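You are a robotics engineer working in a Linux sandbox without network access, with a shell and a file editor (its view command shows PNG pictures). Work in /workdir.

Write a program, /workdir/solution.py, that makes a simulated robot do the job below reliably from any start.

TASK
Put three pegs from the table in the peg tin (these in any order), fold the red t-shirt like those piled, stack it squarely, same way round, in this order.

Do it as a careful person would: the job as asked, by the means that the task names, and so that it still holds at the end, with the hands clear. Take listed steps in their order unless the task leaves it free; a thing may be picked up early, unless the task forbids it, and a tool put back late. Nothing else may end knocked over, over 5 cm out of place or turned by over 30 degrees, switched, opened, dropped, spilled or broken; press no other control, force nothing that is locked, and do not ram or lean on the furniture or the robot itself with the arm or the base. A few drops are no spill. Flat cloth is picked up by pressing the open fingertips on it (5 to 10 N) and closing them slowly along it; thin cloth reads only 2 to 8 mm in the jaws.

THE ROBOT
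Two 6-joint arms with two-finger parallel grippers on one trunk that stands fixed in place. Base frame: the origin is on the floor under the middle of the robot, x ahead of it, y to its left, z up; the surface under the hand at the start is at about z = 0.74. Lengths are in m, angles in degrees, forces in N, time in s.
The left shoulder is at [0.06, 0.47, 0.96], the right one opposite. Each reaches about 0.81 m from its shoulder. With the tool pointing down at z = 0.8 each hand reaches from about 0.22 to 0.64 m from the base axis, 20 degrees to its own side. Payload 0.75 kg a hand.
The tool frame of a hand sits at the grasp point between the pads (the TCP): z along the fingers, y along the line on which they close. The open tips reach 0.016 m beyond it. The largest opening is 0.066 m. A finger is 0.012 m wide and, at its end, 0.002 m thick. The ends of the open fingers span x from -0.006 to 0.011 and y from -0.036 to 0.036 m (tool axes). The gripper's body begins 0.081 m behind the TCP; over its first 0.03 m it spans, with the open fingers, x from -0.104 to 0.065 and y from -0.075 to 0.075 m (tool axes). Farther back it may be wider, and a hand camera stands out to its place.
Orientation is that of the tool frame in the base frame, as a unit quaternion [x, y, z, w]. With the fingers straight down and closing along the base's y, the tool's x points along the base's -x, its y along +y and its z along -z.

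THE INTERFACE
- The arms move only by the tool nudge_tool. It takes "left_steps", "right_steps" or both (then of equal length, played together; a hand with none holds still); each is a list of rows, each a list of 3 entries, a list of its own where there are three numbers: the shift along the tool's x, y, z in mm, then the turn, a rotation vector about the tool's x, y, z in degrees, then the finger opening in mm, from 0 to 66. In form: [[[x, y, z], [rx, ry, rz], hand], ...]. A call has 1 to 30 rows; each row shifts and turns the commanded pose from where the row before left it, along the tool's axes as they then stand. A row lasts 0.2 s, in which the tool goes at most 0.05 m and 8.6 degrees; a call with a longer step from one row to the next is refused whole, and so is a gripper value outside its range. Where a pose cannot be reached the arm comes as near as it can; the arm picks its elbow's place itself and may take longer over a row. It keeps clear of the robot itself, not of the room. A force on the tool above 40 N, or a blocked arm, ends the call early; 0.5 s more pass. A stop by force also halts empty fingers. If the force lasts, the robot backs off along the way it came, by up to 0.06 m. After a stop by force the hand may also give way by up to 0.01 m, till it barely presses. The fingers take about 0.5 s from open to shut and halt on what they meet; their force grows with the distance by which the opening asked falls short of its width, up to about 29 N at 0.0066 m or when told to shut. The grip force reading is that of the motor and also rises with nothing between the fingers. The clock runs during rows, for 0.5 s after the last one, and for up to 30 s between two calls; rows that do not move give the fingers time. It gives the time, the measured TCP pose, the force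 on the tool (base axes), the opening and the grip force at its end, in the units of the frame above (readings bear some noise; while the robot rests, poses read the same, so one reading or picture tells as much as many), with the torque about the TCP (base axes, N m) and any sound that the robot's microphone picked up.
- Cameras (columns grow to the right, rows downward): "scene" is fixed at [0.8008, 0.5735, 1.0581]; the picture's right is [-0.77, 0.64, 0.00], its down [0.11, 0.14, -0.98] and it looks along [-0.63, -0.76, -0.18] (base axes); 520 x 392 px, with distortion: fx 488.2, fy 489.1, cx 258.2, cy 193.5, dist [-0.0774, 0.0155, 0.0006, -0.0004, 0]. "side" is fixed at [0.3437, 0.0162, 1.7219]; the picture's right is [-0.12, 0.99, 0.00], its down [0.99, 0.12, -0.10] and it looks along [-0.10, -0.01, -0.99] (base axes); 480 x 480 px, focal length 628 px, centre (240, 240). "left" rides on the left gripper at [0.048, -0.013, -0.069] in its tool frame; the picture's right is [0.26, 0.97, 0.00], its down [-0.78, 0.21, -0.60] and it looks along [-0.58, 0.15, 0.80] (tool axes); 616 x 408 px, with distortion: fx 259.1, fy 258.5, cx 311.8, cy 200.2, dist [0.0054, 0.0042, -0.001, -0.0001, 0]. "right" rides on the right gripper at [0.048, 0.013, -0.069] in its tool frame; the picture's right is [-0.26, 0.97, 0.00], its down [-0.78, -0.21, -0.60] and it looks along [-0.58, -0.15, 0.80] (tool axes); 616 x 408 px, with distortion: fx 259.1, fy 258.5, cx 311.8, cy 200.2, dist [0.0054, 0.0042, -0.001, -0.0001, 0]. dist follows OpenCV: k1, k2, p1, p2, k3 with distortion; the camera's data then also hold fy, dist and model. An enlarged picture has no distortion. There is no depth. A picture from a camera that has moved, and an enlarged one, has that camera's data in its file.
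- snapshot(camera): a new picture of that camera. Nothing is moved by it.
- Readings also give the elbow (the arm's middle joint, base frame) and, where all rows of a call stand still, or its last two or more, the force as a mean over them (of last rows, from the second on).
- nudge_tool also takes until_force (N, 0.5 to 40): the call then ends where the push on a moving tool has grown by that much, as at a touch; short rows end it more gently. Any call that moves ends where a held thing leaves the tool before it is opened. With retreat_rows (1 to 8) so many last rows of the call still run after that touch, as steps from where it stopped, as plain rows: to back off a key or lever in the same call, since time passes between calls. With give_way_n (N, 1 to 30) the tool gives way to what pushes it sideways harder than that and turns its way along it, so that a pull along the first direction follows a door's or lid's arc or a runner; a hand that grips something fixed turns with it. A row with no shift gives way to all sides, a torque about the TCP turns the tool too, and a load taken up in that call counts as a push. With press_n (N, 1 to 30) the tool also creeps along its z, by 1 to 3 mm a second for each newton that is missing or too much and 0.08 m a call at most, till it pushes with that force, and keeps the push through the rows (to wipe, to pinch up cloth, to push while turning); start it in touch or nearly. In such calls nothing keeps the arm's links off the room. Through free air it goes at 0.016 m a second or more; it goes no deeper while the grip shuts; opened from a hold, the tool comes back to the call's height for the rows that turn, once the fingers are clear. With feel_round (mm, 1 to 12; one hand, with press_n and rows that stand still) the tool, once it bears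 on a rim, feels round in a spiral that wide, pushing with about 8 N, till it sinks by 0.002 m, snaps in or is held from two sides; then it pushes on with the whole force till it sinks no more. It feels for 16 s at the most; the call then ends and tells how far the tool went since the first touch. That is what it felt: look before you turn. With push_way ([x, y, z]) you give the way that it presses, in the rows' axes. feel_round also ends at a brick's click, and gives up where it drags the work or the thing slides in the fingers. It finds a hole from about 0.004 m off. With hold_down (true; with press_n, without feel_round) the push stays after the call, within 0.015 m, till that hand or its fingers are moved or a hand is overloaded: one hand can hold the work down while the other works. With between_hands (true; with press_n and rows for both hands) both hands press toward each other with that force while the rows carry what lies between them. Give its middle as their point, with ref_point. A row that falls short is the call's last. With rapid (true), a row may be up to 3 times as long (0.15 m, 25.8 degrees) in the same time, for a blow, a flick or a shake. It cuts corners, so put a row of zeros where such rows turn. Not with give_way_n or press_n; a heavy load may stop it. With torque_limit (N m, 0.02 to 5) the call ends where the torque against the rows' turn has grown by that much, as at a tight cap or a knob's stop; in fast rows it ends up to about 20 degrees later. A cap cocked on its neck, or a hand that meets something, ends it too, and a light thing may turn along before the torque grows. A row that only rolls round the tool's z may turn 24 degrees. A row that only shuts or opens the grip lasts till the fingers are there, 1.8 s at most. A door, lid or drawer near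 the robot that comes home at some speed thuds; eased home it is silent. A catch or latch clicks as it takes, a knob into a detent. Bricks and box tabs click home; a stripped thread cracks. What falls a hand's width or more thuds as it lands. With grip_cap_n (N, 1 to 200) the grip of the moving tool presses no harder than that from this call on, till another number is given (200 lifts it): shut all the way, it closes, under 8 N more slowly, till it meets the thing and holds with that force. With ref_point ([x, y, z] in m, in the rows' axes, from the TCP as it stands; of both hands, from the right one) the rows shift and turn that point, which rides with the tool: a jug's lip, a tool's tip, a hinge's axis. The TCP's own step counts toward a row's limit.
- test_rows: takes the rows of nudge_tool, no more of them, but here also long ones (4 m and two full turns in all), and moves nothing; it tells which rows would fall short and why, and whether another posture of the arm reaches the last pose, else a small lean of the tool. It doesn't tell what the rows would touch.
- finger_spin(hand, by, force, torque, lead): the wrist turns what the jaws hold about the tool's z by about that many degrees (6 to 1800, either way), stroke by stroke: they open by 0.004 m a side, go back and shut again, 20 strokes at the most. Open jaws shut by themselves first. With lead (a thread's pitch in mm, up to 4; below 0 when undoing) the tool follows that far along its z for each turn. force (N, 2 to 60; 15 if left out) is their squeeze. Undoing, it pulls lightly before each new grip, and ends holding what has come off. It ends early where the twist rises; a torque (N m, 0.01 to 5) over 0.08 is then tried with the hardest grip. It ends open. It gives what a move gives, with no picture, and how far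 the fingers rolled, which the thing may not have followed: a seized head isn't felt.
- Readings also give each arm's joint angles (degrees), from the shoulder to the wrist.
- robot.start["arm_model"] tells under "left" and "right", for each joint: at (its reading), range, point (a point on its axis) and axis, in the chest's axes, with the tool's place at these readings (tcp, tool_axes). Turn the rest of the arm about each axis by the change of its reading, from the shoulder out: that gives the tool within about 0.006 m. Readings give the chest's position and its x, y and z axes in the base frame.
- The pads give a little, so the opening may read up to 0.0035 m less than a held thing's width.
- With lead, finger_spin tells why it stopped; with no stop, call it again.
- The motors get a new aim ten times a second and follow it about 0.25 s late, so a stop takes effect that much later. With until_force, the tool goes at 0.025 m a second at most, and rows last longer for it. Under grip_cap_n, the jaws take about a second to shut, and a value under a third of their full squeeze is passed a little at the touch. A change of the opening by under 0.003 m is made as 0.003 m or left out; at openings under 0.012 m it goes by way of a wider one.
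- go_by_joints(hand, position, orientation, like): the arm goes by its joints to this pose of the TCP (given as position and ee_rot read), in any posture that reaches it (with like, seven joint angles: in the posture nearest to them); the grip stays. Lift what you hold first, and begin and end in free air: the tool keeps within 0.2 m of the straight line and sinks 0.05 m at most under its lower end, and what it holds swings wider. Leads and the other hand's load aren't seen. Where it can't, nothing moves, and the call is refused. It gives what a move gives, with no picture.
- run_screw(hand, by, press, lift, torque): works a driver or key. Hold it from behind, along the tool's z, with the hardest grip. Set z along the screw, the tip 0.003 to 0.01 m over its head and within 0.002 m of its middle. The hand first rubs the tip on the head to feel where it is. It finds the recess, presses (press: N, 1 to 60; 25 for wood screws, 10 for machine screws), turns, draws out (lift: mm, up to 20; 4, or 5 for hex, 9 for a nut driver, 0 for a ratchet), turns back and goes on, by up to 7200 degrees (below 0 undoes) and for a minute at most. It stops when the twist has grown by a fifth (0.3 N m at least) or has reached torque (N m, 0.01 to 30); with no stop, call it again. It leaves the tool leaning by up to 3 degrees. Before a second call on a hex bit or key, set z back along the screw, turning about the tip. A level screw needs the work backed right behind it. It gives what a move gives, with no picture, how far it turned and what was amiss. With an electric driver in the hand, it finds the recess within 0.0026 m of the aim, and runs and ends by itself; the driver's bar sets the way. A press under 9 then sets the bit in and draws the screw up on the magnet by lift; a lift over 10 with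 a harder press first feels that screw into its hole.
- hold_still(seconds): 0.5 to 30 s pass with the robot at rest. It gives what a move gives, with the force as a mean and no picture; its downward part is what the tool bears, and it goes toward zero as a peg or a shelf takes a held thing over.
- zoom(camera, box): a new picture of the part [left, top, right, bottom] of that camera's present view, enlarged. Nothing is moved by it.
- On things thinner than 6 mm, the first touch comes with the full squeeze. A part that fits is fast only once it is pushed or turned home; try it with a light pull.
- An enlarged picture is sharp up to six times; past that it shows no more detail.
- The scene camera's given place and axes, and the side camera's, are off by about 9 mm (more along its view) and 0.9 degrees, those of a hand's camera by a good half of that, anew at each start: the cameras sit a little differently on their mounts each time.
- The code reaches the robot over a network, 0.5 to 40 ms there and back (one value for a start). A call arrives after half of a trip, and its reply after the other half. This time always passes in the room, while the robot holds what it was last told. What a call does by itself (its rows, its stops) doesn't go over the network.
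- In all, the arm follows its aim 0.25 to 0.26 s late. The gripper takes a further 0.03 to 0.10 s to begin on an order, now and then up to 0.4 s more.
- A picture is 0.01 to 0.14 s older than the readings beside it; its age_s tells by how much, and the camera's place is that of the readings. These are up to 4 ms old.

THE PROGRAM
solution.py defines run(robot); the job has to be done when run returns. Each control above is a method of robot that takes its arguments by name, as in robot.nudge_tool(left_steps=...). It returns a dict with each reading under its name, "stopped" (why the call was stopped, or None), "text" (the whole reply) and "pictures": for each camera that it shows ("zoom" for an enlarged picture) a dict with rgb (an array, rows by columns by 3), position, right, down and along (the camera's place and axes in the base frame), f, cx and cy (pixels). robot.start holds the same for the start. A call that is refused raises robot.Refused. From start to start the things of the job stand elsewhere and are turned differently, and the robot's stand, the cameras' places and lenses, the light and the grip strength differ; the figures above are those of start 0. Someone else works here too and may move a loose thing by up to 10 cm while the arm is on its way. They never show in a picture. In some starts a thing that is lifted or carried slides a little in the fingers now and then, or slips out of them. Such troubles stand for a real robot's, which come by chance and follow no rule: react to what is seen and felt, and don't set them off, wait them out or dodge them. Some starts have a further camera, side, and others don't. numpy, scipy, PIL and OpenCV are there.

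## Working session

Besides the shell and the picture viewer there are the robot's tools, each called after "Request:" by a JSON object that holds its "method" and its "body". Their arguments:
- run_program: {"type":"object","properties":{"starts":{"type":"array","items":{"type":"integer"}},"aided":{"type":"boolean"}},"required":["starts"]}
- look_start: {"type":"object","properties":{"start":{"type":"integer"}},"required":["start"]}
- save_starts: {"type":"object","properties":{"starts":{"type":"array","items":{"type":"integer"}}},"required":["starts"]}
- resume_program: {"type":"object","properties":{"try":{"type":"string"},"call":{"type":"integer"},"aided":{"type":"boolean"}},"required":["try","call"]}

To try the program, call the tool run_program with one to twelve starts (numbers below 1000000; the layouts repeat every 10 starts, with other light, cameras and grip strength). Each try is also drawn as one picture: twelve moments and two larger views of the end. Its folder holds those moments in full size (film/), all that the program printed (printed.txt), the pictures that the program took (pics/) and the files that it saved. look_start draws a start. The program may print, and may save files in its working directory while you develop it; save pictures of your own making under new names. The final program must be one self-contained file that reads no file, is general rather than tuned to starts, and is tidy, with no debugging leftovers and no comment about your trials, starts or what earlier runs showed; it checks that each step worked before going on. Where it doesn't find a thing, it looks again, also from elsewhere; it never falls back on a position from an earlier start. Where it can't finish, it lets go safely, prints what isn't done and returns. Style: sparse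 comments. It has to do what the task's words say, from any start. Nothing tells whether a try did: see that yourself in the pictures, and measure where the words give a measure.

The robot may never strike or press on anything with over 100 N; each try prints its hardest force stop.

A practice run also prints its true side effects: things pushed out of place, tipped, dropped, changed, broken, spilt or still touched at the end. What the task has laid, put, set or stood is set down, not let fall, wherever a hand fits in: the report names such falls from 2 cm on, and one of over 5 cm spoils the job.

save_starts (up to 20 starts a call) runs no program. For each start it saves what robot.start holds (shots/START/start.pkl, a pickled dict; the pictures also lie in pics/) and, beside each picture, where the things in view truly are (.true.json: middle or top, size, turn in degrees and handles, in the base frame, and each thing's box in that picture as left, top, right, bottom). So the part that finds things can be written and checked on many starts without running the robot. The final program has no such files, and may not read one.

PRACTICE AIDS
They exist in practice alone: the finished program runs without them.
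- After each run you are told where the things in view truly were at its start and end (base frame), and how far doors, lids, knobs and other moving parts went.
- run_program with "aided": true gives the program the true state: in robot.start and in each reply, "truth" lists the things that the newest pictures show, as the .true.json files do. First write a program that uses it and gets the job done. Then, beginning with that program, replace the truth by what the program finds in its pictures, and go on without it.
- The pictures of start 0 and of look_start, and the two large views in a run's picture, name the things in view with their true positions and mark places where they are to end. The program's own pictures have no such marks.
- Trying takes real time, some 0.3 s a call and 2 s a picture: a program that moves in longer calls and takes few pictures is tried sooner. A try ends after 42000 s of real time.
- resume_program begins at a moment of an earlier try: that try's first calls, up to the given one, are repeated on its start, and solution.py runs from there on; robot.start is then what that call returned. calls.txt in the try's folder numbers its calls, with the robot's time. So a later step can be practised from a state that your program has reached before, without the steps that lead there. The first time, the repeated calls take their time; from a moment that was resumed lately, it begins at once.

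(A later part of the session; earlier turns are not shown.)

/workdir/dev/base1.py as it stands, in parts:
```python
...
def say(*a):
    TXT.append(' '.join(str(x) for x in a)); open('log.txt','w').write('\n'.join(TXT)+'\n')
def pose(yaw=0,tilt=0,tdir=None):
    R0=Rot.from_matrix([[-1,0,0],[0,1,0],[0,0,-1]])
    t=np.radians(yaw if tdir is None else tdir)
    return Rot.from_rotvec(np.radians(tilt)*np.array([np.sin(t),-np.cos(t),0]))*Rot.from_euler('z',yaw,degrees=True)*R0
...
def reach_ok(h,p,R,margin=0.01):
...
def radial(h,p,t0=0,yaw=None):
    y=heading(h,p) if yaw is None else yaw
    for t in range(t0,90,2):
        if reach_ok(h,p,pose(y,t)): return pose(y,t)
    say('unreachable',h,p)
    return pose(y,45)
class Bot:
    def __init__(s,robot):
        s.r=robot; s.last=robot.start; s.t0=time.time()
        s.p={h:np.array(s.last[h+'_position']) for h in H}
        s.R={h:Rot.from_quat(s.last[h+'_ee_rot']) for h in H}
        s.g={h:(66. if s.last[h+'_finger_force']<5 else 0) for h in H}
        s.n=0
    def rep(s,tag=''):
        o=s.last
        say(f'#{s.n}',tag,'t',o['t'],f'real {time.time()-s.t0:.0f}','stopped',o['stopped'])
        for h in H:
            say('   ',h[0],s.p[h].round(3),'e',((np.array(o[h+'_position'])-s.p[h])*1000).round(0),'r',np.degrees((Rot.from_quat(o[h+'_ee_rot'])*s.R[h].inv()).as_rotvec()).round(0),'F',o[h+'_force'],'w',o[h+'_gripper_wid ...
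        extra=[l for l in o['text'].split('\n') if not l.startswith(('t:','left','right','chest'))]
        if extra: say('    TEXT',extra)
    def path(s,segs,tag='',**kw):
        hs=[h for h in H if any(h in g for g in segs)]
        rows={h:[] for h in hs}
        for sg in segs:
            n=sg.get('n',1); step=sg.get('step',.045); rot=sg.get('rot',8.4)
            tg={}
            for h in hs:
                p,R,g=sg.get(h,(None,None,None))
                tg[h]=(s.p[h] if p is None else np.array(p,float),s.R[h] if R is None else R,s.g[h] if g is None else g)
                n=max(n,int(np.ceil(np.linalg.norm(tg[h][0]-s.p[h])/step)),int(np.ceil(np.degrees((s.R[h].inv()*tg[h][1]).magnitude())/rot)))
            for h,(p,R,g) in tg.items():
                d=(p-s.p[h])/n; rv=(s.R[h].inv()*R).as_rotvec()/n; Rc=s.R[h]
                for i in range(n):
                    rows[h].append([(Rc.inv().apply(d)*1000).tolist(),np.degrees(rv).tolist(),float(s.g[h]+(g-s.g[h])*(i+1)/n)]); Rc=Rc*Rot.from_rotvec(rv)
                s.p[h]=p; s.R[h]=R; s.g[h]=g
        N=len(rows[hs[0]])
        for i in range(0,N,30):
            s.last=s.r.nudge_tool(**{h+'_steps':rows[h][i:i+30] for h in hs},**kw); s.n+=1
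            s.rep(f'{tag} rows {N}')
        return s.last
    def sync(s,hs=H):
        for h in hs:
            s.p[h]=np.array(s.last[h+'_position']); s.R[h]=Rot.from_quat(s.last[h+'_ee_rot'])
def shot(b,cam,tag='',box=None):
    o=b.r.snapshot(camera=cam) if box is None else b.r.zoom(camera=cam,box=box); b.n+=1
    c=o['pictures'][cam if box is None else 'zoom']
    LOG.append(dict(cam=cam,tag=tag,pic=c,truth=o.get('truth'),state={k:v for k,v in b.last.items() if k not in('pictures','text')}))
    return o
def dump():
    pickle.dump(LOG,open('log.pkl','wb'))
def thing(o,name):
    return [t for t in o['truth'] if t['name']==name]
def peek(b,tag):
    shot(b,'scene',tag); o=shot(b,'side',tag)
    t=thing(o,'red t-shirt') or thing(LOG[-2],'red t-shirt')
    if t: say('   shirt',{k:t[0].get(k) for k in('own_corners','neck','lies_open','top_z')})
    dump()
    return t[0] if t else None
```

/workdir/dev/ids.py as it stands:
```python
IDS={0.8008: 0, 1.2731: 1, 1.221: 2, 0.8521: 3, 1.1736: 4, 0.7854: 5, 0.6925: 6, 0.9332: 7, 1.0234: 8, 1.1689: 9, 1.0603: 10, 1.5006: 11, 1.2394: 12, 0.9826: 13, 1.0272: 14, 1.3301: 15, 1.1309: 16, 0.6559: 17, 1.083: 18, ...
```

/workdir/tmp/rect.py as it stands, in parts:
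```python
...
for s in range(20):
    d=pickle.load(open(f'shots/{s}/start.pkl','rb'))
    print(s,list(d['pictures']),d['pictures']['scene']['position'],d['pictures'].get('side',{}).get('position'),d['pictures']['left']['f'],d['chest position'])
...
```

```bash
cd /workdir; python3 - <<'E'
import pickle
ids={}
for s in range(40):
    d=pickle.load(open(f'shots/{s}/start.pkl','rb')); ids[round(float(d['pictures']['scene']['position'][0]),4)]=s
    if 'side' not in d['pictures']: print('no side',s)
print(len(ids))
open('dev/ids.py','w').write('IDS='+repr(ids)+'\n')
s=open('dev/base1.py').read()
s=s.replace("""            s.rep(f'{tag} rows {N}')
""","""            s.rep(f'{tag} rows {N}')
            if s.last['stopped'] or (i+30>=N and max(np.linalg.norm(s.p[h]-s.last[h+'_position']) for h in hs)>.06):
                say('SHORT',s.last['text']); s.sync(hs); break
""")
s=s.replace("""Rc=Rc*Rot.from_rotvec(rv)
""","""Rc=Rc*Rot.from_rotvec(rv)
                    if not reach_ok(h,s.p[h]+d*(i+1),Rc,0): say('   row out of reach',h,(s.p[h]+d*(i+1)).round(3))
""")
open('dev/base1.py','w').write(s)
E
cat dev/ids.py dev/base1.py > solution.py; cat >> solution.py <<'E'
def run(robot):
    b=Bot(robot)
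    S=IDS[round(float(robot.start['pictures']['scene']['position'][0]),4)]
    #      rgrasp yaw shake lay depth nclose
    V={1:(0,35,0,0,8,3),2:(1,35,0,0,12,3),4:(0,60,0,0,12,5),9:(1,60,1,0,8,5),
       11:(0,35,1,0,12,3),12:(0,35,0,1,8,3),14:(1,35,0,1,12,3),19:(0,60,1,1,12,5),
       21:(2,35,0,0,12,4),22:(2,35,0,2,12,4),24:(0,35,0,2,16,4),29:(1,60,0,2,5,4)}[S]
    rg,yaw,shake,lay,depth,ncl=V; say(V)
    T=thing(robot.start,'red t-shirt')[0]
    oc=np.array(T['own_corners']); c=np.array(T['centre'])
    ax=(oc[1]-oc[0])[:2]; ax/=np.linalg.norm(ax); ex=np.array([ax[1],-ax[0]])
    def loc(a,e): return np.r_[oc[0][:2]+a*ax+e*ex,0.74]
    def inward(p,d): 
        v=(c-p)[:2]; return np.r_[p[:2]+d*v/np.linalg.norm(v),0.74]
    G={'left':inward(oc[1],.012),'right':[inward(loc(-.036,.013),.02),loc(-.018,-.003),loc(-.012,-.018)][rg]}
    Rg={h:radial(h,G[h]+[0,0,.0],10) for h in G}
    op=45
    up=lambda h,d: G[h]+[0,0,.016]-d*Rg[h].apply([0,0,1])
    b.path([{h:(up(h,.1),Rg[h],op) for h in G}],'above')
    if S==1:
        for h in H:
            for yw,tl in ((0,0),(90,0),(60,20),(80,30)):
              sg=1 if h=='right' else -1
              for x in (.26,.24,.22,.2,.18):
                p=np.array([x,-sg*.1,.755]); R=pose(sg*yw,tl)
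                rows=[[(b.R[h].inv().apply(p+[0.05,0,.12]-b.p[h])*1000).tolist(),np.degrees((b.R[h].inv()*R).as_rotvec()).tolist(),30],[(R.inv().apply([-.05,0,-.12])*1000).tolist(),[0,0,0],30]]
                o=robot.test_rows(**{h+'_steps':rows}); b.n+=1
                say(h,yw,tl,x,o['text'][:300].replace('\n',' | '))
        say({k:v for k,v in o.items() if k not in('text','truth')})
    dz=lambda h,d: up(h,0)-[0,0,d*.001]
    b.path([{h:(up(h,.01),Rg[h],op) for h in G},{h:(dz(h,depth-2),None,None) for h in G},{h:(dz(h,depth-1),None,None) for h in G},{h:(dz(h,depth),None,0) for h in G}|{'n':ncl},{'n':1}],'pinch')
    for h in G: shot(b,h,'pinched')
    y0=0.08; w=.155
    def both(x,z,t=0,w=w,**k): 
        return {h:((x,y0+sg*w,z),radial(h,(x,y0+sg*w,z),t,-sg*yaw),None) for h,sg in(('left',1),('right',-1))}|k
    b.path([{h:(b.p[h]+[0,0,.08],None,None) for h in G},both(.42,1.0,20,.13),both(.44,1.2,30,.155),{'n':2}],'lift')
    peek(b,'lift')
    if shake:
        b.path([both(.44,1.12,30,step=.14),both(.44,1.24,30,step=.14),both(.44,1.12,30,step=.14),both(.44,1.22,30,step=.14),{'n':2}],'shake',rapid=True)
        peek(b,'shake')
    if lay==0:
        b.path([both(.66,1.19,40),{'n':2}],'out'); peek(b,'out')
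        b.path([both(.66,1.1,40),both(.58,.97,30),both(.44,.85,20),both(.33,.79,15),both(.27,.768,15)],'lay')
    elif lay==1:
        b.path([both(.62,1.18,40,step=.1,rot=20),both(.6,1.05,40,step=.14,rot=20),both(.52,.93,30,step=.14,rot=20),both(.42,.84,20,step=.14,rot=20),both(.33,.79,15,rot=20),both(.27,.768,15)],'lay',rapid=True)
    else:
        b.path([both(.66,1.19,40),both(.68,1.05,40),both(.68,.9,30),both(.6,.82,20),both(.33,.79,15),both(.27,.768,15)],'lay')
    peek(b,'lay')
    b.path([{h:(None,None,40) for h in G},{h:(b.p[h]+[0,0,.06],None,None) for h in G},{'left':((.33,.25,1.05),pose(-20,-20),66),'right':((.33,-.15,1.05),pose(20,-20),66)}],'away')
    peek(b,'away'); shot(b,'left','away'); shot(b,'right','away')
    b.path([{'left':((.35,.45,1.05),pose(-90,10),66),'right':((.35,-.3,1.05),pose(90,10),66)}],'away2')
    peek(b,'away2'); shot(b,'left','away2'); shot(b,'right','away2')
    dump()
E
cat > dev/fake.py <<'E'
# dry run of solution.py against a stub robot (catches typos and reach problems)
import pickle,json,glob,sys,os,numpy as np,importlib.util
from scipy.spatial.transform import Rotation as Rot
class Fake:
    class Refused(Exception): pass
    def __init__(s,k):
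        s.start=pickle.load(open(f'/workdir/shots/{k}/start.pkl','rb'))
        s.start['truth']=[t for f in sorted(glob.glob(f'/workdir/shots/{k}/pics/*.true.json')) for t in json.load(open(f))['things']]
        s.o=dict(s.start)
    def nudge_tool(s,**k):
        o=dict(s.o)
        for h in('left','right'):
            rows=k.get(h+'_steps')
            if rows:
                assert len(rows)<=30
                p=np.array(o[h+'_position']);R=Rot.from_quat(o[h+'_ee_rot']); m=3 if k.get('rapid') else 1
                for d,r,g in rows:
                    assert np.linalg.norm(d)<=50*m and (np.linalg.norm(r)<=8.6*m or (abs(r[0])+abs(r[1])<1e-6 and abs(r[2])<=24)) and 0<=g<=66,(d,r,g)
                    p=p+R.apply(d)/1000;R=R*Rot.from_rotvec(r,degrees=True)
                o[h+'_position']=p.tolist();o[h+'_ee_rot']=R.as_quat().tolist();o[h+'_gripper_width']=max(g,3)/1000; n=len(rows)
        o['t']=round(o['t']+.5+.2*n,1); s.o=o; return o
    def test_rows(s,**k): return {'text':''}
    def hold_still(s,**k): return s.o
    def snapshot(s,camera): return {'pictures':s.start['pictures'],'truth':s.start['truth']}
os.makedirs('/workdir/tmp/fake',exist_ok=True); os.chdir('/workdir/tmp/fake')
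for k in sys.argv[1].split(','):
    sp=importlib.util.spec_from_file_location('s','/workdir/solution.py'); m=importlib.util.module_from_spec(sp); sp.loader.exec_module(m)
    r=Fake(int(k)); m.run(r); print(k,r.o['t'],[l for l in m.TXT if 'reach' in l][:6])
E
python3 dev/fake.py 1,2,4,9,11,12,14,19,21,22,24,29
```

```text
40
1 17.7 []
2 18.1 []
4 19.3 ['unreachable right (0.66, -0.075, 1.19)', '   row out of reach right [ 0.484 -0.075  1.198]', '   row out of reach right [ 0.528 -0.075  1.196]', '   row out of reach right [ 0.572 -0.075  1.194]', '   row out of reach right [ 0.616 -0.075  1.192]', '   row out of reach right [ 0.66  -0.075  1.19 ]']
9 21.8 ['unreachable right (0.66, -0.075, 1.19)', '   row out of reach right [ 0.484 -0.075  1.214]', '   row out of reach right [ 0.528 -0.075  1.208]', '   row out of reach right [ 0.572 -0.075  1.202]', '   row out of reach right [ 0.616 -0.075  1.196]', '   row out of reach right [ 0.66  -0.075  1.19 ]']
11 20.2 []
12 15.4 []
14 15.2 []
19 18.5 []
21 18.7 []
22 18.4 []
24 18.2 []
29 18.8 ['unreachable right (0.66, -0.075, 1.19)', '   row out of reach right [ 0.484 -0.075  1.198]', '   row out of reach right [ 0.528 -0.075  1.196]', '   row out of reach right [ 0.572 -0.075  1.194]', '   row out of reach right [ 0.616 -0.075  1.192]', '   row out of reach right [ 0.66  -0.075  1.19 ]']
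```

```bash
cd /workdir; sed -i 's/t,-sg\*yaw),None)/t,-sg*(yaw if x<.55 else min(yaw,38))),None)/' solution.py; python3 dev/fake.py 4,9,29
```

```text
4 18.9 []
9 21.4 []
29 18.8 []
```

Request:
{"method": "run_program", "body": {"starts": [1,2,4,9,11,12,14,19,21,22,24,29], "aided": true}}

```text
start 1: the program ran to its end; ended at 26 s after 63 calls; force stops 0; side effects: none; picture: runs/007_start1/film.png
truly, at the start (base frame, m): peg middle [0.227, -0.165, 0.748], turned -128.0 degrees; peg tin top [0.693, -0.176, 0.744], turned -46.0 degrees; peg middle [0.265, -0.265, 0.748], turned 54.0 degrees; peg middle [0.33, -0.16, 0.748], turned 71.0 degrees; red t-shirt middle [0.376, 0.122, 0.773], its own corners (two of the hem, then the upper outer ends) [[0.3, 0.064, 0.742], [0.337, 0.237, 0.745], [0.393, 0.188, 0.741], [0.371, 0.101, 0.741]], the middle of its top edge [0.413, 0.178, 0.742], 18% lying open; peg jaw middle [0.319, -0.162, 0.748], turned to -0.0 degrees (shut 0.0, open 17.0); peg jaw middle [0.254, -0.263, 0.748], turned to -0.0 degrees (shut 0.0, open 17.0); peg jaw middle [0.238, -0.168, 0.748], turned to -0.0 degrees (shut 0.0, open 17.0); folded yellow t-shirt middle [0.427, -0.459, 0.771], turned -95.0 degrees; folded blue t-shirt middle [0.425, -0.472, 0.75], turned -97.0 degrees; peg tin middle [0.693, -0.176, 0.76], turned -46.0 degrees
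truly, at the end (base frame, m): peg middle [0.227, -0.165, 0.748], turned -128.0 degrees; peg tin top [0.693, -0.176, 0.744], turned -46.0 degrees; peg middle [0.265, -0.265, 0.748], turned 54.0 degrees; peg middle [0.33, -0.16, 0.748], turned 71.0 degrees; red t-shirt middle [0.446, 0.06, 0.745], its own corners (two of the hem, then the upper outer ends) [[0.249, -0.027, 0.742], [0.279, 0.232, 0.743], [0.582, 0.282, 0.744], [0.548, -0.097, 0.762]], the middle of its top edge [0.639, 0.028, 0.742], 84% lying open; peg jaw middle [0.254, -0.263, 0.748], turned to -0.0 degrees (shut 0.0, open 17.0); peg jaw middle [0.319, -0.162, 0.748], turned to -0.0 degrees (shut 0.0, open 17.0); folded yellow t-shirt middle [0.427, -0.459, 0.771], turned -95.0 degrees; peg jaw middle [0.238, -0.168, 0.748], turned to -0.0 degrees (shut 0.0, open 17.0); folded blue t-shirt middle [0.425, -0.472, 0.75], turned -97.0 degrees
truly, parts that move: peg jaw turns from 0 (shut) to 17 (open) degrees: -0 at the start, -0 to -0 on the way, -0 at the end; peg jaw turns from 0 (shut) to 17 (open) degrees: -0 at the start, -0 to -0 on the way, -0 at the end; peg jaw turns from 0 (shut) to 17 (open) degrees: -0 at the start, -0 to -0 on the way, -0 at the end

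start 2: the program ran to its end; ended at 29 s after 23 calls; force stops 0; side effects: none; picture: runs/007_start2/film.png
truly, at the start (base frame, m): peg middle [0.258, -0.195, 0.748], turned -74.0 degrees; peg tin top [0.666, -0.174, 0.744], turned -2.0 degrees; peg middle [0.321, -0.187, 0.748], turned -62.0 degrees; peg middle [0.326, -0.266, 0.748], turned -165.0 degrees; red t-shirt middle [0.389, 0.129, 0.773], its own corners (two of the hem, then the upper outer ends) [[0.326, 0.058, 0.742], [0.329, 0.235, 0.745], [0.393, 0.198, 0.741], [0.389, 0.108, 0.741]], the middle of its top edge [0.415, 0.191, 0.742], 18% lying open; peg jaw middle [0.327, -0.177, 0.748], turned to -0.0 degrees (shut 0.0, open 17.0); peg jaw middle [0.267, -0.187, 0.748], turned to -0.0 degrees (shut 0.0, open 17.0); folded yellow t-shirt middle [0.374, -0.487, 0.771], turned -63.0 degrees; peg jaw middle [0.334, -0.275, 0.748], turned to -0.0 degrees (shut 0.0, open 17.0); folded blue t-shirt middle [0.377, -0.499, 0.75], turned -66.0 degrees; peg tin middle [0.666, -0.174, 0.76], turned -2.0 degrees
truly, at the end (base frame, m): peg middle [0.258, -0.195, 0.748], turned -74.0 degrees; peg tin top [0.666, -0.174, 0.744], turned -2.0 degrees; peg middle [0.321, -0.187, 0.748], turned -62.0 degrees; peg middle [0.326, -0.266, 0.748], turned -165.0 degrees; red t-shirt middle [0.431, 0.083, 0.746], its own corners (two of the hem, then the upper outer ends) [[0.302, -0.053, 0.742], [0.267, 0.234, 0.743], [0.498, 0.246, 0.741], [0.55, -0.134, 0.753]], the middle of its top edge [0.625, 0.103, 0.742], 83% lying open; peg jaw middle [0.334, -0.275, 0.748], turned to -0.0 degrees (shut 0.0, open 17.0); peg jaw middle [0.327, -0.177, 0.748], turned to -0.0 degrees (shut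 0.0, open 17.0); peg jaw middle [0.267, -0.187, 0.748], turned to -0.0 degrees (shut 0.0, open 17.0); folded yellow t-shirt middle [0.374, -0.487, 0.771], turned -63.0 degrees; folded blue t-shirt middle [0.377, -0.499, 0.75], turned -66.0 degrees
truly, parts that move: peg jaw turns from 0 (shut) to 17 (open) degrees: -0 at the start, -0 to -0 on the way, -0 at the end; peg jaw turns from 0 (shut) to 17 (open) degrees: -0 at the start, -0 to -0 on the way, -0 at the end; peg jaw turns from 0 (shut) to 17 (open) degrees: -0 at the start, -0 to -0 on the way, -0 at the end

start 4: the program ran to its end; ended at 27 s after 23 calls; force stops 0; side effects: none; picture: runs/007_start4/film.png
truly, at the start (base frame, m): peg middle [0.351, -0.191, 0.748], turned -176.0 degrees; peg tin top [0.724, -0.215, 0.744], turned -2.0 degrees; peg middle [0.332, -0.124, 0.748], turned -69.0 degrees; peg middle [0.277, -0.194, 0.748], turned -89.0 degrees; red t-shirt middle [0.451, 0.157, 0.773], its own corners (two of the hem, then the upper outer ends) [[0.434, 0.064, 0.742], [0.344, 0.216, 0.745], [0.419, 0.218, 0.741], [0.462, 0.138, 0.741]], the middle of its top edge [0.44, 0.223, 0.742], 18% lying open; folded yellow t-shirt middle [0.49, -0.375, 0.771], turned -103.0 degrees; folded blue t-shirt middle [0.486, -0.385, 0.75], turned -106.0 degrees; peg jaw middle [0.357, -0.201, 0.748], turned to -0.0 degrees (shut 0.0, open 17.0); peg jaw middle [0.34, -0.116, 0.748], turned to -0.0 degrees (shut 0.0, open 17.0); peg jaw middle [0.287, -0.189, 0.748], turned to -0.0 degrees (shut 0.0, open 17.0); peg tin middle [0.724, -0.215, 0.76], turned -2.0 degrees
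truly, at the end (base frame, m): peg middle [0.351, -0.191, 0.748], turned -176.0 degrees; peg tin top [0.724, -0.215, 0.744], turned -2.0 degrees; peg middle [0.325, -0.132, 0.748], turned -49.0 degrees; peg middle [0.277, -0.194, 0.748], turned -89.0 degrees; red t-shirt middle [0.453, 0.056, 0.748], its own corners (two of the hem, then the upper outer ends) [[0.312, -0.062, 0.742], [0.275, 0.234, 0.743], [0.606, 0.229, 0.76], [0.56, -0.098, 0.767]], the middle of its top edge [0.559, 0.035, 0.742], 70% lying open; peg jaw middle [0.357, -0.201, 0.748], turned to -0.0 degrees (shut 0.0, open 17.0); folded yellow t-shirt middle [0.49, -0.375, 0.771], turned -103.0 degrees; peg jaw middle [0.287, -0.189, 0.748], turned to -0.0 degrees (shut 0.0, open 17.0); folded blue t-shirt middle [0.486, -0.385, 0.75], turned -106.0 degrees; peg jaw middle [0.329, -0.121, 0.748], turned to -0.0 degrees (shut 0.0, open 17.0)
truly, parts that move: peg jaw turns from 0 (shut) to 17 (open) degrees: -0 at the start, -0 to -0 on the way, -0 at the end; peg jaw turns from 0 (shut) to 17 (open) degrees: -0 at the start, -0 to -0 on the way, -0 at the end; peg jaw turns from 0 (shut) to 17 (open) degrees: -0 at the start, -0 to -0 on the way, -0 at the end; peg jaw turns from 0 (shut) to 17 (open) degrees: -0 at the start, -0 to -0 on the way, -0 at the end; peg jaw turns from 0 (shut) to 17 (open) degrees: -0 at the start, -0 to -0 on the way, -0 at the end

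start 9: the program ran to its end; ended at 22 s after 26 calls; force stops 1, the hardest at 46 N; side effects: none; picture: runs/007_start9/film.png
truly, at the start (base frame, m): peg middle [0.327, -0.089, 0.748], turned -74.0 degrees; peg tin top [0.663, -0.11, 0.744], turned -9.0 degrees; peg middle [0.291, -0.192, 0.748], turned 178.0 degrees; peg middle [0.262, -0.116, 0.748], turned -90.0 degrees; red t-shirt middle [0.348, 0.241, 0.773], its own corners (two of the hem, then the upper outer ends) [[0.323, 0.15, 0.742], [0.247, 0.31, 0.745], [0.322, 0.305, 0.741], [0.357, 0.222, 0.741]], the middle of its top edge [0.344, 0.308, 0.742], 18% lying open; peg jaw middle [0.296, -0.202, 0.748], turned to -0.0 degrees (shut 0.0, open 17.0); folded yellow t-shirt middle [0.383, -0.341, 0.771], turned -74.0 degrees; peg jaw middle [0.335, -0.081, 0.748], turned to -0.0 degrees (shut 0.0, open 17.0); folded blue t-shirt middle [0.385, -0.344, 0.75], turned -76.0 degrees; peg jaw middle [0.272, -0.111, 0.748], turned to -0.0 degrees (shut 0.0, open 17.0); peg tin middle [0.663, -0.11, 0.76], turned -9.0 degrees
truly, at the end (base frame, m): peg middle [0.327, -0.089, 0.748], turned -74.0 degrees; peg tin top [0.663, -0.11, 0.744], turned -9.0 degrees; peg middle [0.291, -0.192, 0.748], turned 178.0 degrees; peg middle [0.246, -0.111, 0.748], turned -77.0 degrees; red t-shirt middle [0.501, 0.223, 0.758], its own corners (two of the hem, then the upper outer ends) [[0.561, 0.211, 0.749], [0.272, 0.24, 0.749], [0.602, 0.232, 0.748], [0.366, 0.237, 0.741]], the middle of its top edge [0.61, 0.234, 0.742], 28% lying open; folded yellow t-shirt middle [0.383, -0.341, 0.771], turned -74.0 degrees; folded blue t-shirt middle [0.385, -0.344, 0.75], turned -76.0 degrees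; peg jaw middle [0.296, -0.202, 0.748], turned to -0.0 degrees (shut 0.0, open 17.0); peg jaw middle [0.255, -0.104, 0.748], turned to -0.0 degrees (shut 0.0, open 17.0); peg jaw middle [0.335, -0.081, 0.748], turned to -0.0 degrees (shut 0.0, open 17.0)
truly, parts that move: peg jaw turns from 0 (shut) to 17 (open) degrees: -0 at the start, -0 to -0 on the way, -0 at the end; peg jaw turns from 0 (shut) to 17 (open) degrees: -0 at the start, -0 to -0 on the way, -0 at the end; peg jaw turns from 0 (shut) to 17 (open) degrees: -0 at the start, -0 to -0 on the way, -0 at the end; peg jaw turns from 0 (shut) to 17 (open) degrees: -0 at the start, -0 to -0 on the way, -0 at the end; peg jaw turns from 0 (shut) to 17 (open) degrees: -0 at the start, -0 to -0 on the way, -0 at the end

start 11: the program ran to its end; ended at 28 s after 26 calls; force stops 0; side effects: none; picture: runs/007_start11/film.png
truly, at the start (base frame, m): peg middle [0.227, -0.165, 0.748], turned -128.0 degrees; peg tin top [0.693, -0.176, 0.744], turned -46.0 degrees; peg middle [0.265, -0.265, 0.748], turned 54.0 degrees; peg middle [0.33, -0.16, 0.748], turned 71.0 degrees; red t-shirt middle [0.376, 0.122, 0.773], its own corners (two of the hem, then the upper outer ends) [[0.3, 0.064, 0.742], [0.337, 0.237, 0.745], [0.393, 0.188, 0.741], [0.371, 0.101, 0.741]], the middle of its top edge [0.413, 0.178, 0.742], 18% lying open; peg jaw middle [0.319, -0.162, 0.748], turned to -0.0 degrees (shut 0.0, open 17.0); folded yellow t-shirt middle [0.427, -0.459, 0.771], turned -95.0 degrees; peg jaw middle [0.238, -0.168, 0.748], turned to -0.0 degrees (shut 0.0, open 17.0); peg jaw middle [0.254, -0.263, 0.748], turned to -0.0 degrees (shut 0.0, open 17.0); folded blue t-shirt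 middle [0.425, -0.472, 0.75], turned -97.0 degrees; peg tin middle [0.693, -0.176, 0.76], turned -46.0 degrees
truly, at the end (base frame, m): peg middle [0.227, -0.165, 0.748], turned -128.0 degrees; peg tin top [0.693, -0.176, 0.744], turned -46.0 degrees; peg middle [0.265, -0.265, 0.748], turned 54.0 degrees; peg middle [0.33, -0.16, 0.748], turned 71.0 degrees; red t-shirt middle [0.446, 0.057, 0.745], its own corners (two of the hem, then the upper outer ends) [[0.309, -0.069, 0.744], [0.283, 0.233, 0.742], [0.579, 0.284, 0.745], [0.533, -0.175, 0.748]], the middle of its top edge [0.639, 0.033, 0.742], 85% lying open; peg jaw middle [0.254, -0.263, 0.748], turned to -0.0 degrees (shut 0.0, open 17.0); peg jaw middle [0.319, -0.162, 0.748], turned to -0.0 degrees (shut 0.0, open 17.0); folded yellow t-shirt middle [0.427, -0.459, 0.771], turned -95.0 degrees; peg jaw middle [0.238, -0.168, 0.748], turned to -0.0 degrees (shut 0.0, open 17.0); folded blue t-shirt middle [0.425, -0.472, 0.75], turned -97.0 degrees
truly, parts that move: peg jaw turns from 0 (shut) to 17 (open) degrees: -0 at the start, -0 to -0 on the way, -0 at the end; peg jaw turns from 0 (shut) to 17 (open) degrees: -0 at the start, -0 to -0 on the way, -0 at the end; peg jaw turns from 0 (shut) to 17 (open) degrees: -0 at the start, -0 to -0 on the way, -0 at the end

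start 12: the program ran to its end; ended at 21 s after 20 calls; force stops 0; side effects: none; picture: runs/007_start12/film.png
truly, at the start (base frame, m): peg middle [0.258, -0.195, 0.748], turned -74.0 degrees; peg tin top [0.666, -0.174, 0.744], turned -2.0 degrees; peg middle [0.321, -0.187, 0.748], turned -62.0 degrees; peg middle [0.326, -0.266, 0.748], turned -165.0 degrees; red t-shirt middle [0.389, 0.129, 0.773], its own corners (two of the hem, then the upper outer ends) [[0.326, 0.058, 0.742], [0.329, 0.235, 0.745], [0.393, 0.198, 0.741], [0.389, 0.108, 0.741]], the middle of its top edge [0.415, 0.191, 0.742], 18% lying open; peg jaw middle [0.327, -0.177, 0.748], turned to -0.0 degrees (shut 0.0, open 17.0); peg jaw middle [0.267, -0.187, 0.748], turned to -0.0 degrees (shut 0.0, open 17.0); peg jaw middle [0.334, -0.275, 0.748], turned to -0.0 degrees (shut 0.0, open 17.0); folded yellow t-shirt middle [0.374, -0.487, 0.771], turned -63.0 degrees; folded blue t-shirt middle [0.377, -0.499, 0.75], turned -66.0 degrees; peg tin middle [0.666, -0.174, 0.76], turned -2.0 degrees
truly, at the end (base frame, m): peg middle [0.258, -0.195, 0.748], turned -74.0 degrees; peg tin top [0.666, -0.174, 0.744], turned -2.0 degrees; peg middle [0.321, -0.187, 0.748], turned -62.0 degrees; peg middle [0.326, -0.266, 0.748], turned -165.0 degrees; red t-shirt middle [0.444, 0.059, 0.745], its own corners (two of the hem, then the upper outer ends) [[0.241, -0.032, 0.742], [0.26, 0.224, 0.742], [0.571, 0.286, 0.749], [0.553, -0.081, 0.755]], the middle of its top edge [0.64, 0.033, 0.742], 85% lying open; peg jaw middle [0.334, -0.275, 0.748], turned to -0.0 degrees (shut 0.0, open 17.0); peg jaw middle [0.327, -0.177, 0.748], turned to -0.0 degrees (shut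 0.0, open 17.0); peg jaw middle [0.267, -0.187, 0.748], turned to -0.0 degrees (shut 0.0, open 17.0); folded yellow t-shirt middle [0.374, -0.487, 0.771], turned -63.0 degrees; folded blue t-shirt middle [0.377, -0.499, 0.75], turned -66.0 degrees
truly, parts that move: peg jaw turns from 0 (shut) to 17 (open) degrees: -0 at the start, -0 to -0 on the way, -0 at the end; peg jaw turns from 0 (shut) to 17 (open) degrees: -0 at the start, -0 to -0 on the way, -0 at the end; peg jaw turns from 0 (shut) to 17 (open) degrees: -0 at the start, -0 to -0 on the way, -0 at the end

start 14: the program ran to its end; ended at 16 s after 20 calls; force stops 1, the hardest at 46 N; side effects: none; picture: runs/007_start14/film.png
truly, at the start (base frame, m): peg middle [0.351, -0.191, 0.748], turned -176.0 degrees; peg tin top [0.724, -0.215, 0.744], turned -2.0 degrees; peg middle [0.332, -0.124, 0.748], turned -69.0 degrees; peg middle [0.277, -0.195, 0.748], turned -89.0 degrees; red t-shirt middle [0.451, 0.157, 0.773], its own corners (two of the hem, then the upper outer ends) [[0.434, 0.064, 0.742], [0.344, 0.216, 0.745], [0.419, 0.218, 0.741], [0.462, 0.138, 0.741]], the middle of its top edge [0.44, 0.223, 0.742], 18% lying open; peg jaw middle [0.287, -0.189, 0.748], turned to -0.0 degrees (shut 0.0, open 17.0); peg jaw middle [0.357, -0.201, 0.748], turned to -0.0 degrees (shut 0.0, open 17.0); peg jaw middle [0.34, -0.116, 0.748], turned to -0.0 degrees (shut 0.0, open 17.0); folded yellow t-shirt middle [0.489, -0.375, 0.771], turned -103.0 degrees; folded blue t-shirt middle [0.486, -0.385, 0.75], turned -106.0 degrees
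truly, at the end (base frame, m): peg middle [0.351, -0.191, 0.748], turned -176.0 degrees; peg tin top [0.724, -0.215, 0.744], turned -2.0 degrees; peg middle [0.332, -0.124, 0.748], turned -69.0 degrees; peg middle [0.277, -0.195, 0.748], turned -89.0 degrees; red t-shirt middle [0.514, 0.227, 0.753], its own corners (two of the hem, then the upper outer ends) [[0.579, 0.323, 0.75], [0.288, 0.227, 0.742], [0.57, 0.19, 0.745], [0.458, 0.109, 0.741]], the middle of its top edge [0.503, 0.325, 0.751], 33% lying open; folded yellow t-shirt middle [0.489, -0.375, 0.771], turned -103.0 degrees; peg jaw middle [0.357, -0.201, 0.748], turned to -0.0 degrees (shut 0.0, open 17.0); peg jaw middle [0.287, -0.189, 0.748], turned to -0.0 degrees (shut 0.0, open 17.0); folded blue t-shirt middle [0.486, -0.385, 0.75], turned -106.0 degrees; peg jaw middle [0.34, -0.116, 0.748], turned to -0.0 degrees (shut 0.0, open 17.0)
truly, parts that move: peg jaw turns from 0 (shut) to 17 (open) degrees: -0 at the start, -0 to -0 on the way, -0 at the end; peg jaw turns from 0 (shut) to 17 (open) degrees: -0 at the start, -0 to -0 on the way, -0 at the end; peg jaw turns from 0 (shut) to 17 (open) degrees: -0 at the start, -0 to -0 on the way, -0 at the end

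start 19: the program ran to its end; ended at 19 s after 23 calls; force stops 1, the hardest at 65 N; side effects: none; picture: runs/007_start19/film.png
truly, at the start (base frame, m): peg middle [0.327, -0.089, 0.748], turned -74.0 degrees; peg tin top [0.663, -0.11, 0.744], turned -9.0 degrees; peg middle [0.291, -0.192, 0.748], turned 178.0 degrees; peg middle [0.262, -0.116, 0.748], turned -90.0 degrees; red t-shirt middle [0.348, 0.241, 0.773], its own corners (two of the hem, then the upper outer ends) [[0.323, 0.15, 0.742], [0.247, 0.31, 0.745], [0.322, 0.305, 0.741], [0.357, 0.222, 0.741]], the middle of its top edge [0.344, 0.308, 0.742], 18% lying open; peg jaw middle [0.335, -0.081, 0.748], turned to -0.0 degrees (shut 0.0, open 17.0); peg jaw middle [0.272, -0.111, 0.748], turned to -0.0 degrees (shut 0.0, open 17.0); peg jaw middle [0.296, -0.202, 0.748], turned to -0.0 degrees (shut 0.0, open 17.0); folded yellow t-shirt middle [0.383, -0.341, 0.771], turned -74.0 degrees; folded blue t-shirt middle [0.385, -0.344, 0.75], turned -76.0 degrees; peg tin middle [0.663, -0.11, 0.76], turned -9.0 degrees
truly, at the end (base frame, m): peg middle [0.251, -0.097, 0.748], turned -62.0 degrees; peg tin top [0.663, -0.11, 0.744], turned -9.0 degrees; peg middle [0.291, -0.192, 0.748], turned 178.0 degrees; peg middle [0.246, -0.123, 0.748], turned -67.0 degrees; red t-shirt middle [0.491, -0.058, 0.761], its own corners (two of the hem, then the upper outer ends) [[0.292, -0.124, 0.756], [0.555, -0.142, 0.742], [0.51, 0.019, 0.743], [0.54, -0.17, 0.751]], the middle of its top edge [0.562, -0.08, 0.746], 30% lying open; folded yellow t-shirt middle [0.383, -0.341, 0.771], turned -74.0 degrees; folded blue t-shirt middle [0.385, -0.344, 0.75], turned -76.0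 degrees; peg jaw middle [0.296, -0.202, 0.748], turned to -0.0 degrees (shut 0.0, open 17.0); peg jaw middle [0.254, -0.115, 0.748], turned to -0.0 degrees (shut 0.0, open 17.0); peg jaw middle [0.257, -0.087, 0.748], turned to -0.0 degrees (shut 0.0, open 17.0)
truly, parts that move: peg jaw turns from 0 (shut) to 17 (open) degrees: -0 at the start, -0 to -0 on the way, -0 at the end; peg jaw turns from 0 (shut) to 17 (open) degrees: -0 at the start, -0 to -0 on the way, -0 at the end; peg jaw turns from 0 (shut) to 17 (open) degrees: -0 at the start, -0 to -0 on the way, -0 at the end; peg jaw turns from 0 (shut) to 17 (open) degrees: -0 at the start, -0 to -0 on the way, -0 at the end; peg jaw turns from 0 (shut) to 17 (open) degrees: -0 at the start, -0 to -0 on the way, -0 at the end; peg jaw turns from 0 (shut) to 17 (open) degrees: -0 at the start, -0 to -0 on the way, -0 at the end; peg jaw turns from 0 (shut) to 17 (open) degrees: -0 at the start, -0 to -0 on the way, -0 at the end

start 21: the program ran to its end; ended at 27 s after 23 calls; force stops 0; side effects: none; picture: runs/007_start21/film.png
truly, at the start (base frame, m): peg middle [0.227, -0.165, 0.748], turned -128.0 degrees; peg tin top [0.693, -0.176, 0.744], turned -46.0 degrees; peg middle [0.265, -0.265, 0.748], turned 54.0 degrees; peg middle [0.33, -0.16, 0.748], turned 71.0 degrees; red t-shirt middle [0.376, 0.122, 0.773], its own corners (two of the hem, then the upper outer ends) [[0.3, 0.065, 0.742], [0.337, 0.237, 0.745], [0.393, 0.188, 0.741], [0.371, 0.101, 0.741]], the middle of its top edge [0.413, 0.178, 0.742], 18% lying open; folded yellow t-shirt middle [0.427, -0.459, 0.771], turned -95.0 degrees; folded blue t-shirt middle [0.425, -0.472, 0.75], turned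 -97.0 degrees; peg jaw middle [0.254, -0.263, 0.748], turned to -0.0 degrees (shut 0.0, open 17.0); peg jaw middle [0.319, -0.162, 0.748], turned to -0.0 degrees (shut 0.0, open 17.0); peg jaw middle [0.238, -0.168, 0.748], turned to -0.0 degrees (shut 0.0, open 17.0)
truly, at the end (base frame, m): peg middle [0.227, -0.165, 0.748], turned -128.0 degrees; peg tin top [0.693, -0.176, 0.744], turned -46.0 degrees; peg middle [0.265, -0.265, 0.748], turned 54.0 degrees; peg middle [0.33, -0.16, 0.748], turned 71.0 degrees; red t-shirt middle [0.463, 0.073, 0.747], its own corners (two of the hem, then the upper outer ends) [[0.306, -0.03, 0.742], [0.284, 0.232, 0.742], [0.578, 0.291, 0.746], [0.56, -0.146, 0.751]], the middle of its top edge [0.638, 0.059, 0.742], 83% lying open; peg jaw middle [0.254, -0.263, 0.748], turned to -0.0 degrees (shut 0.0, open 17.0); peg jaw middle [0.319, -0.162, 0.748], turned to -0.0 degrees (shut 0.0, open 17.0); folded yellow t-shirt middle [0.427, -0.459, 0.771], turned -95.0 degrees; peg jaw middle [0.238, -0.168, 0.748], turned to -0.0 degrees (shut 0.0, open 17.0); folded blue t-shirt middle [0.425, -0.472, 0.75], turned -97.0 degrees
truly, parts that move: peg jaw turns from 0 (shut) to 17 (open) degrees: -0 at the start, -0 to -0 on the way, -0 at the end; peg jaw turns from 0 (shut) to 17 (open) degrees: -0 at the start, -0 to -0 on the way, -0 at the end; peg jaw turns from 0 (shut) to 17 (open) degrees: -0 at the start, -0 to -0 on the way, -0 at the end

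start 22: the program ran to its end; ended at 25 s after 20 calls; force stops 0; side effects: none; picture: runs/007_start22/film.png
truly, at the start (base frame, m): peg middle [0.258, -0.195, 0.748], turned -74.0 degrees; peg tin top [0.666, -0.174, 0.744], turned -2.0 degrees; peg middle [0.321, -0.187, 0.748], turned -62.0 degrees; peg middle [0.326, -0.266, 0.748], turned -165.0 degrees; red t-shirt middle [0.389, 0.129, 0.773], its own corners (two of the hem, then the upper outer ends) [[0.326, 0.058, 0.742], [0.329, 0.235, 0.745], [0.393, 0.198, 0.741], [0.389, 0.108, 0.741]], the middle of its top edge [0.415, 0.191, 0.742], 18% lying open; folded yellow t-shirt middle [0.374, -0.487, 0.771], turned -63.0 degrees; peg jaw middle [0.327, -0.177, 0.748], turned to -0.0 degrees (shut 0.0, open 17.0); peg jaw middle [0.334, -0.275, 0.748], turned to -0.0 degrees (shut 0.0, open 17.0); peg jaw middle [0.267, -0.187, 0.748], turned to -0.0 degrees (shut 0.0, open 17.0); folded blue t-shirt middle [0.377, -0.499, 0.75], turned -66.0 degrees
truly, at the end (base frame, m): peg middle [0.258, -0.195, 0.748], turned -74.0 degrees; peg tin top [0.666, -0.174, 0.744], turned -2.0 degrees; peg middle [0.321, -0.187, 0.748], turned -62.0 degrees; peg middle [0.326, -0.266, 0.748], turned -165.0 degrees; red t-shirt middle [0.48, 0.229, 0.761], its own corners (two of the hem, then the upper outer ends) [[0.522, 0.125, 0.756], [0.268, 0.225, 0.765], [0.576, 0.176, 0.746], [0.488, 0.332, 0.73]], the middle of its top edge [0.473, 0.155, 0.742], 29% lying open; peg jaw middle [0.334, -0.275, 0.748], turned to -0.0 degrees (shut 0.0, open 17.0); peg jaw middle [0.327, -0.177, 0.748], turned to -0.0 degrees (shut 0.0, open 17.0); peg jaw middle [0.267, -0.187, 0.748], turned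 to -0.0 degrees (shut 0.0, open 17.0); folded yellow t-shirt middle [0.374, -0.487, 0.771], turned -63.0 degrees; folded blue t-shirt middle [0.377, -0.499, 0.75], turned -66.0 degrees
truly, parts that move: peg jaw turns from 0 (shut) to 17 (open) degrees: -0 at the start, -0 to -0 on the way, -0 at the end; peg jaw turns from 0 (shut) to 17 (open) degrees: -0 at the start, -0 to -0 on the way, -0 at the end; peg jaw turns from 0 (shut) to 17 (open) degrees: -0 at the start, -0 to -0 on the way, -0 at the end

start 24: the program ran to its end; ended at 19 s after 20 calls; force stops 1, the hardest at 53 N; side effects: none; picture: runs/007_start24/film.png
truly, at the start (base frame, m): peg middle [0.351, -0.191, 0.748], turned -176.0 degrees; peg tin top [0.724, -0.215, 0.744], turned -2.0 degrees; peg middle [0.332, -0.124, 0.748], turned -69.0 degrees; peg middle [0.277, -0.195, 0.748], turned -89.0 degrees; red t-shirt middle [0.451, 0.157, 0.773], its own corners (two of the hem, then the upper outer ends) [[0.434, 0.064, 0.742], [0.344, 0.216, 0.745], [0.419, 0.218, 0.741], [0.462, 0.138, 0.741]], the middle of its top edge [0.44, 0.223, 0.742], 18% lying open; peg jaw middle [0.34, -0.116, 0.748], turned to -0.0 degrees (shut 0.0, open 17.0); peg jaw middle [0.287, -0.189, 0.748], turned to -0.0 degrees (shut 0.0, open 17.0); peg jaw middle [0.357, -0.201, 0.748], turned to -0.0 degrees (shut 0.0, open 17.0); folded yellow t-shirt middle [0.489, -0.375, 0.771], turned -103.0 degrees; folded blue t-shirt middle [0.486, -0.385, 0.75], turned -106.0 degrees
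truly, at the end (base frame, m): peg middle [0.351, -0.191, 0.748], turned -176.0 degrees; peg tin top [0.724, -0.215, 0.744], turned -2.0 degrees; peg middle [0.326, -0.13, 0.748], turned -57.0 degrees; peg middle [0.277, -0.195, 0.748], turned -89.0 degrees; red t-shirt middle [0.45, 0.047, 0.746], its own corners (two of the hem, then the upper outer ends) [[0.31, -0.08, 0.743], [0.286, 0.235, 0.742], [0.59, 0.258, 0.746], [0.535, -0.143, 0.756]], the middle of its top edge [0.641, 0.005, 0.742], 78% lying open; peg jaw middle [0.357, -0.201, 0.748], turned to -0.0 degrees (shut 0.0, open 17.0); folded yellow t-shirt middle [0.489, -0.375, 0.771], turned -103.0 degrees; peg jaw middle [0.287, -0.189, 0.748], turned to -0.0 degrees (shut 0.0, open 17.0); folded blue t-shirt middle [0.486, -0.385, 0.75], turned -106.0 degrees; peg jaw middle [0.332, -0.12, 0.748], turned to -0.0 degrees (shut 0.0, open 17.0)
truly, parts that move: peg jaw turns from 0 (shut) to 17 (open) degrees: -0 at the start, -0 to -0 on the way, -0 at the end; peg jaw turns from 0 (shut) to 17 (open) degrees: -0 at the start, -0 to -0 on the way, -0 at the end; peg jaw turns from 0 (shut) to 17 (open) degrees: -0 at the start, -0 to -0 on the way, -0 at the end; peg jaw turns from 0 (shut) to 17 (open) degrees: -0 at the start, -0 to -0 on the way, -0 at the end

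start 29: the program ran to its end; ended at 26 s after 20 calls; force stops 0; side effects: none; picture: runs/007_start29/film.png
truly, at the start (base frame, m): peg middle [0.327, -0.089, 0.748], turned -74.0 degrees; peg tin top [0.663, -0.11, 0.744], turned -9.0 degrees; peg middle [0.291, -0.192, 0.748], turned 178.0 degrees; peg middle [0.262, -0.116, 0.748], turned -90.0 degrees; red t-shirt middle [0.348, 0.241, 0.773], its own corners (two of the hem, then the upper outer ends) [[0.323, 0.15, 0.742], [0.247, 0.31, 0.745], [0.322, 0.305, 0.741], [0.357, 0.222, 0.741]], the middle of its top edge [0.344, 0.308, 0.742], 18% lying open; peg jaw middle [0.335, -0.081, 0.748], turned to -0.0 degrees (shut 0.0, open 17.0); peg jaw middle [0.272, -0.111, 0.748], turned to -0.0 degrees (shut 0.0, open 17.0); peg jaw middle [0.296, -0.202, 0.748], turned to -0.0 degrees (shut 0.0, open 17.0); folded yellow t-shirt middle [0.383, -0.341, 0.771], turned -74.0 degrees; folded blue t-shirt middle [0.385, -0.344, 0.75], turned -76.0 degrees
truly, at the end (base frame, m): peg middle [0.307, -0.094, 0.748], turned -53.0 degrees; peg tin top [0.663, -0.11, 0.744], turned -9.0 degrees; peg middle [0.291, -0.192, 0.748], turned 178.0 degrees; peg middle [0.262, -0.116, 0.748], turned -90.0 degrees; red t-shirt middle [0.474, 0.073, 0.746], its own corners (two of the hem, then the upper outer ends) [[0.314, -0.057, 0.751], [0.273, 0.242, 0.742], [0.603, 0.295, 0.745], [0.546, -0.081, 0.763]], the middle of its top edge [0.669, 0.048, 0.742], 84% lying open; folded yellow t-shirt middle [0.383, -0.341, 0.771], turned -74.0 degrees; folded blue t-shirt middle [0.385, -0.344, 0.75], turned -76.0 degrees; peg jaw middle [0.296, -0.202, 0.748], turned to -0.0 degrees (shut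 0.0, open 17.0); peg jaw middle [0.272, -0.111, 0.748], turned to -0.0 degrees (shut 0.0, open 17.0); peg jaw middle [0.312, -0.083, 0.748], turned to -0.0 degrees (shut 0.0, open 17.0)
truly, parts that move: peg jaw turns from 0 (shut) to 17 (open) degrees: -0 at the start, -0 to -0 on the way, -0 at the end; peg jaw turns from 0 (shut) to 17 (open) degrees: -0 at the start, -0 to -0 on the way, -0 at the end; peg jaw turns from 0 (shut) to 17 (open) degrees: -0 at the start, -0 to -0 on the way, -0 at the end; peg jaw turns from 0 (shut) to 17 (open) degrees: -0 at the start, -0 to -0 on the way, -0 at the end; peg jaw turns from 0 (shut) to 17 (open) degrees: -0 at the start, -0 to -0 on the way, -0 at the end
```

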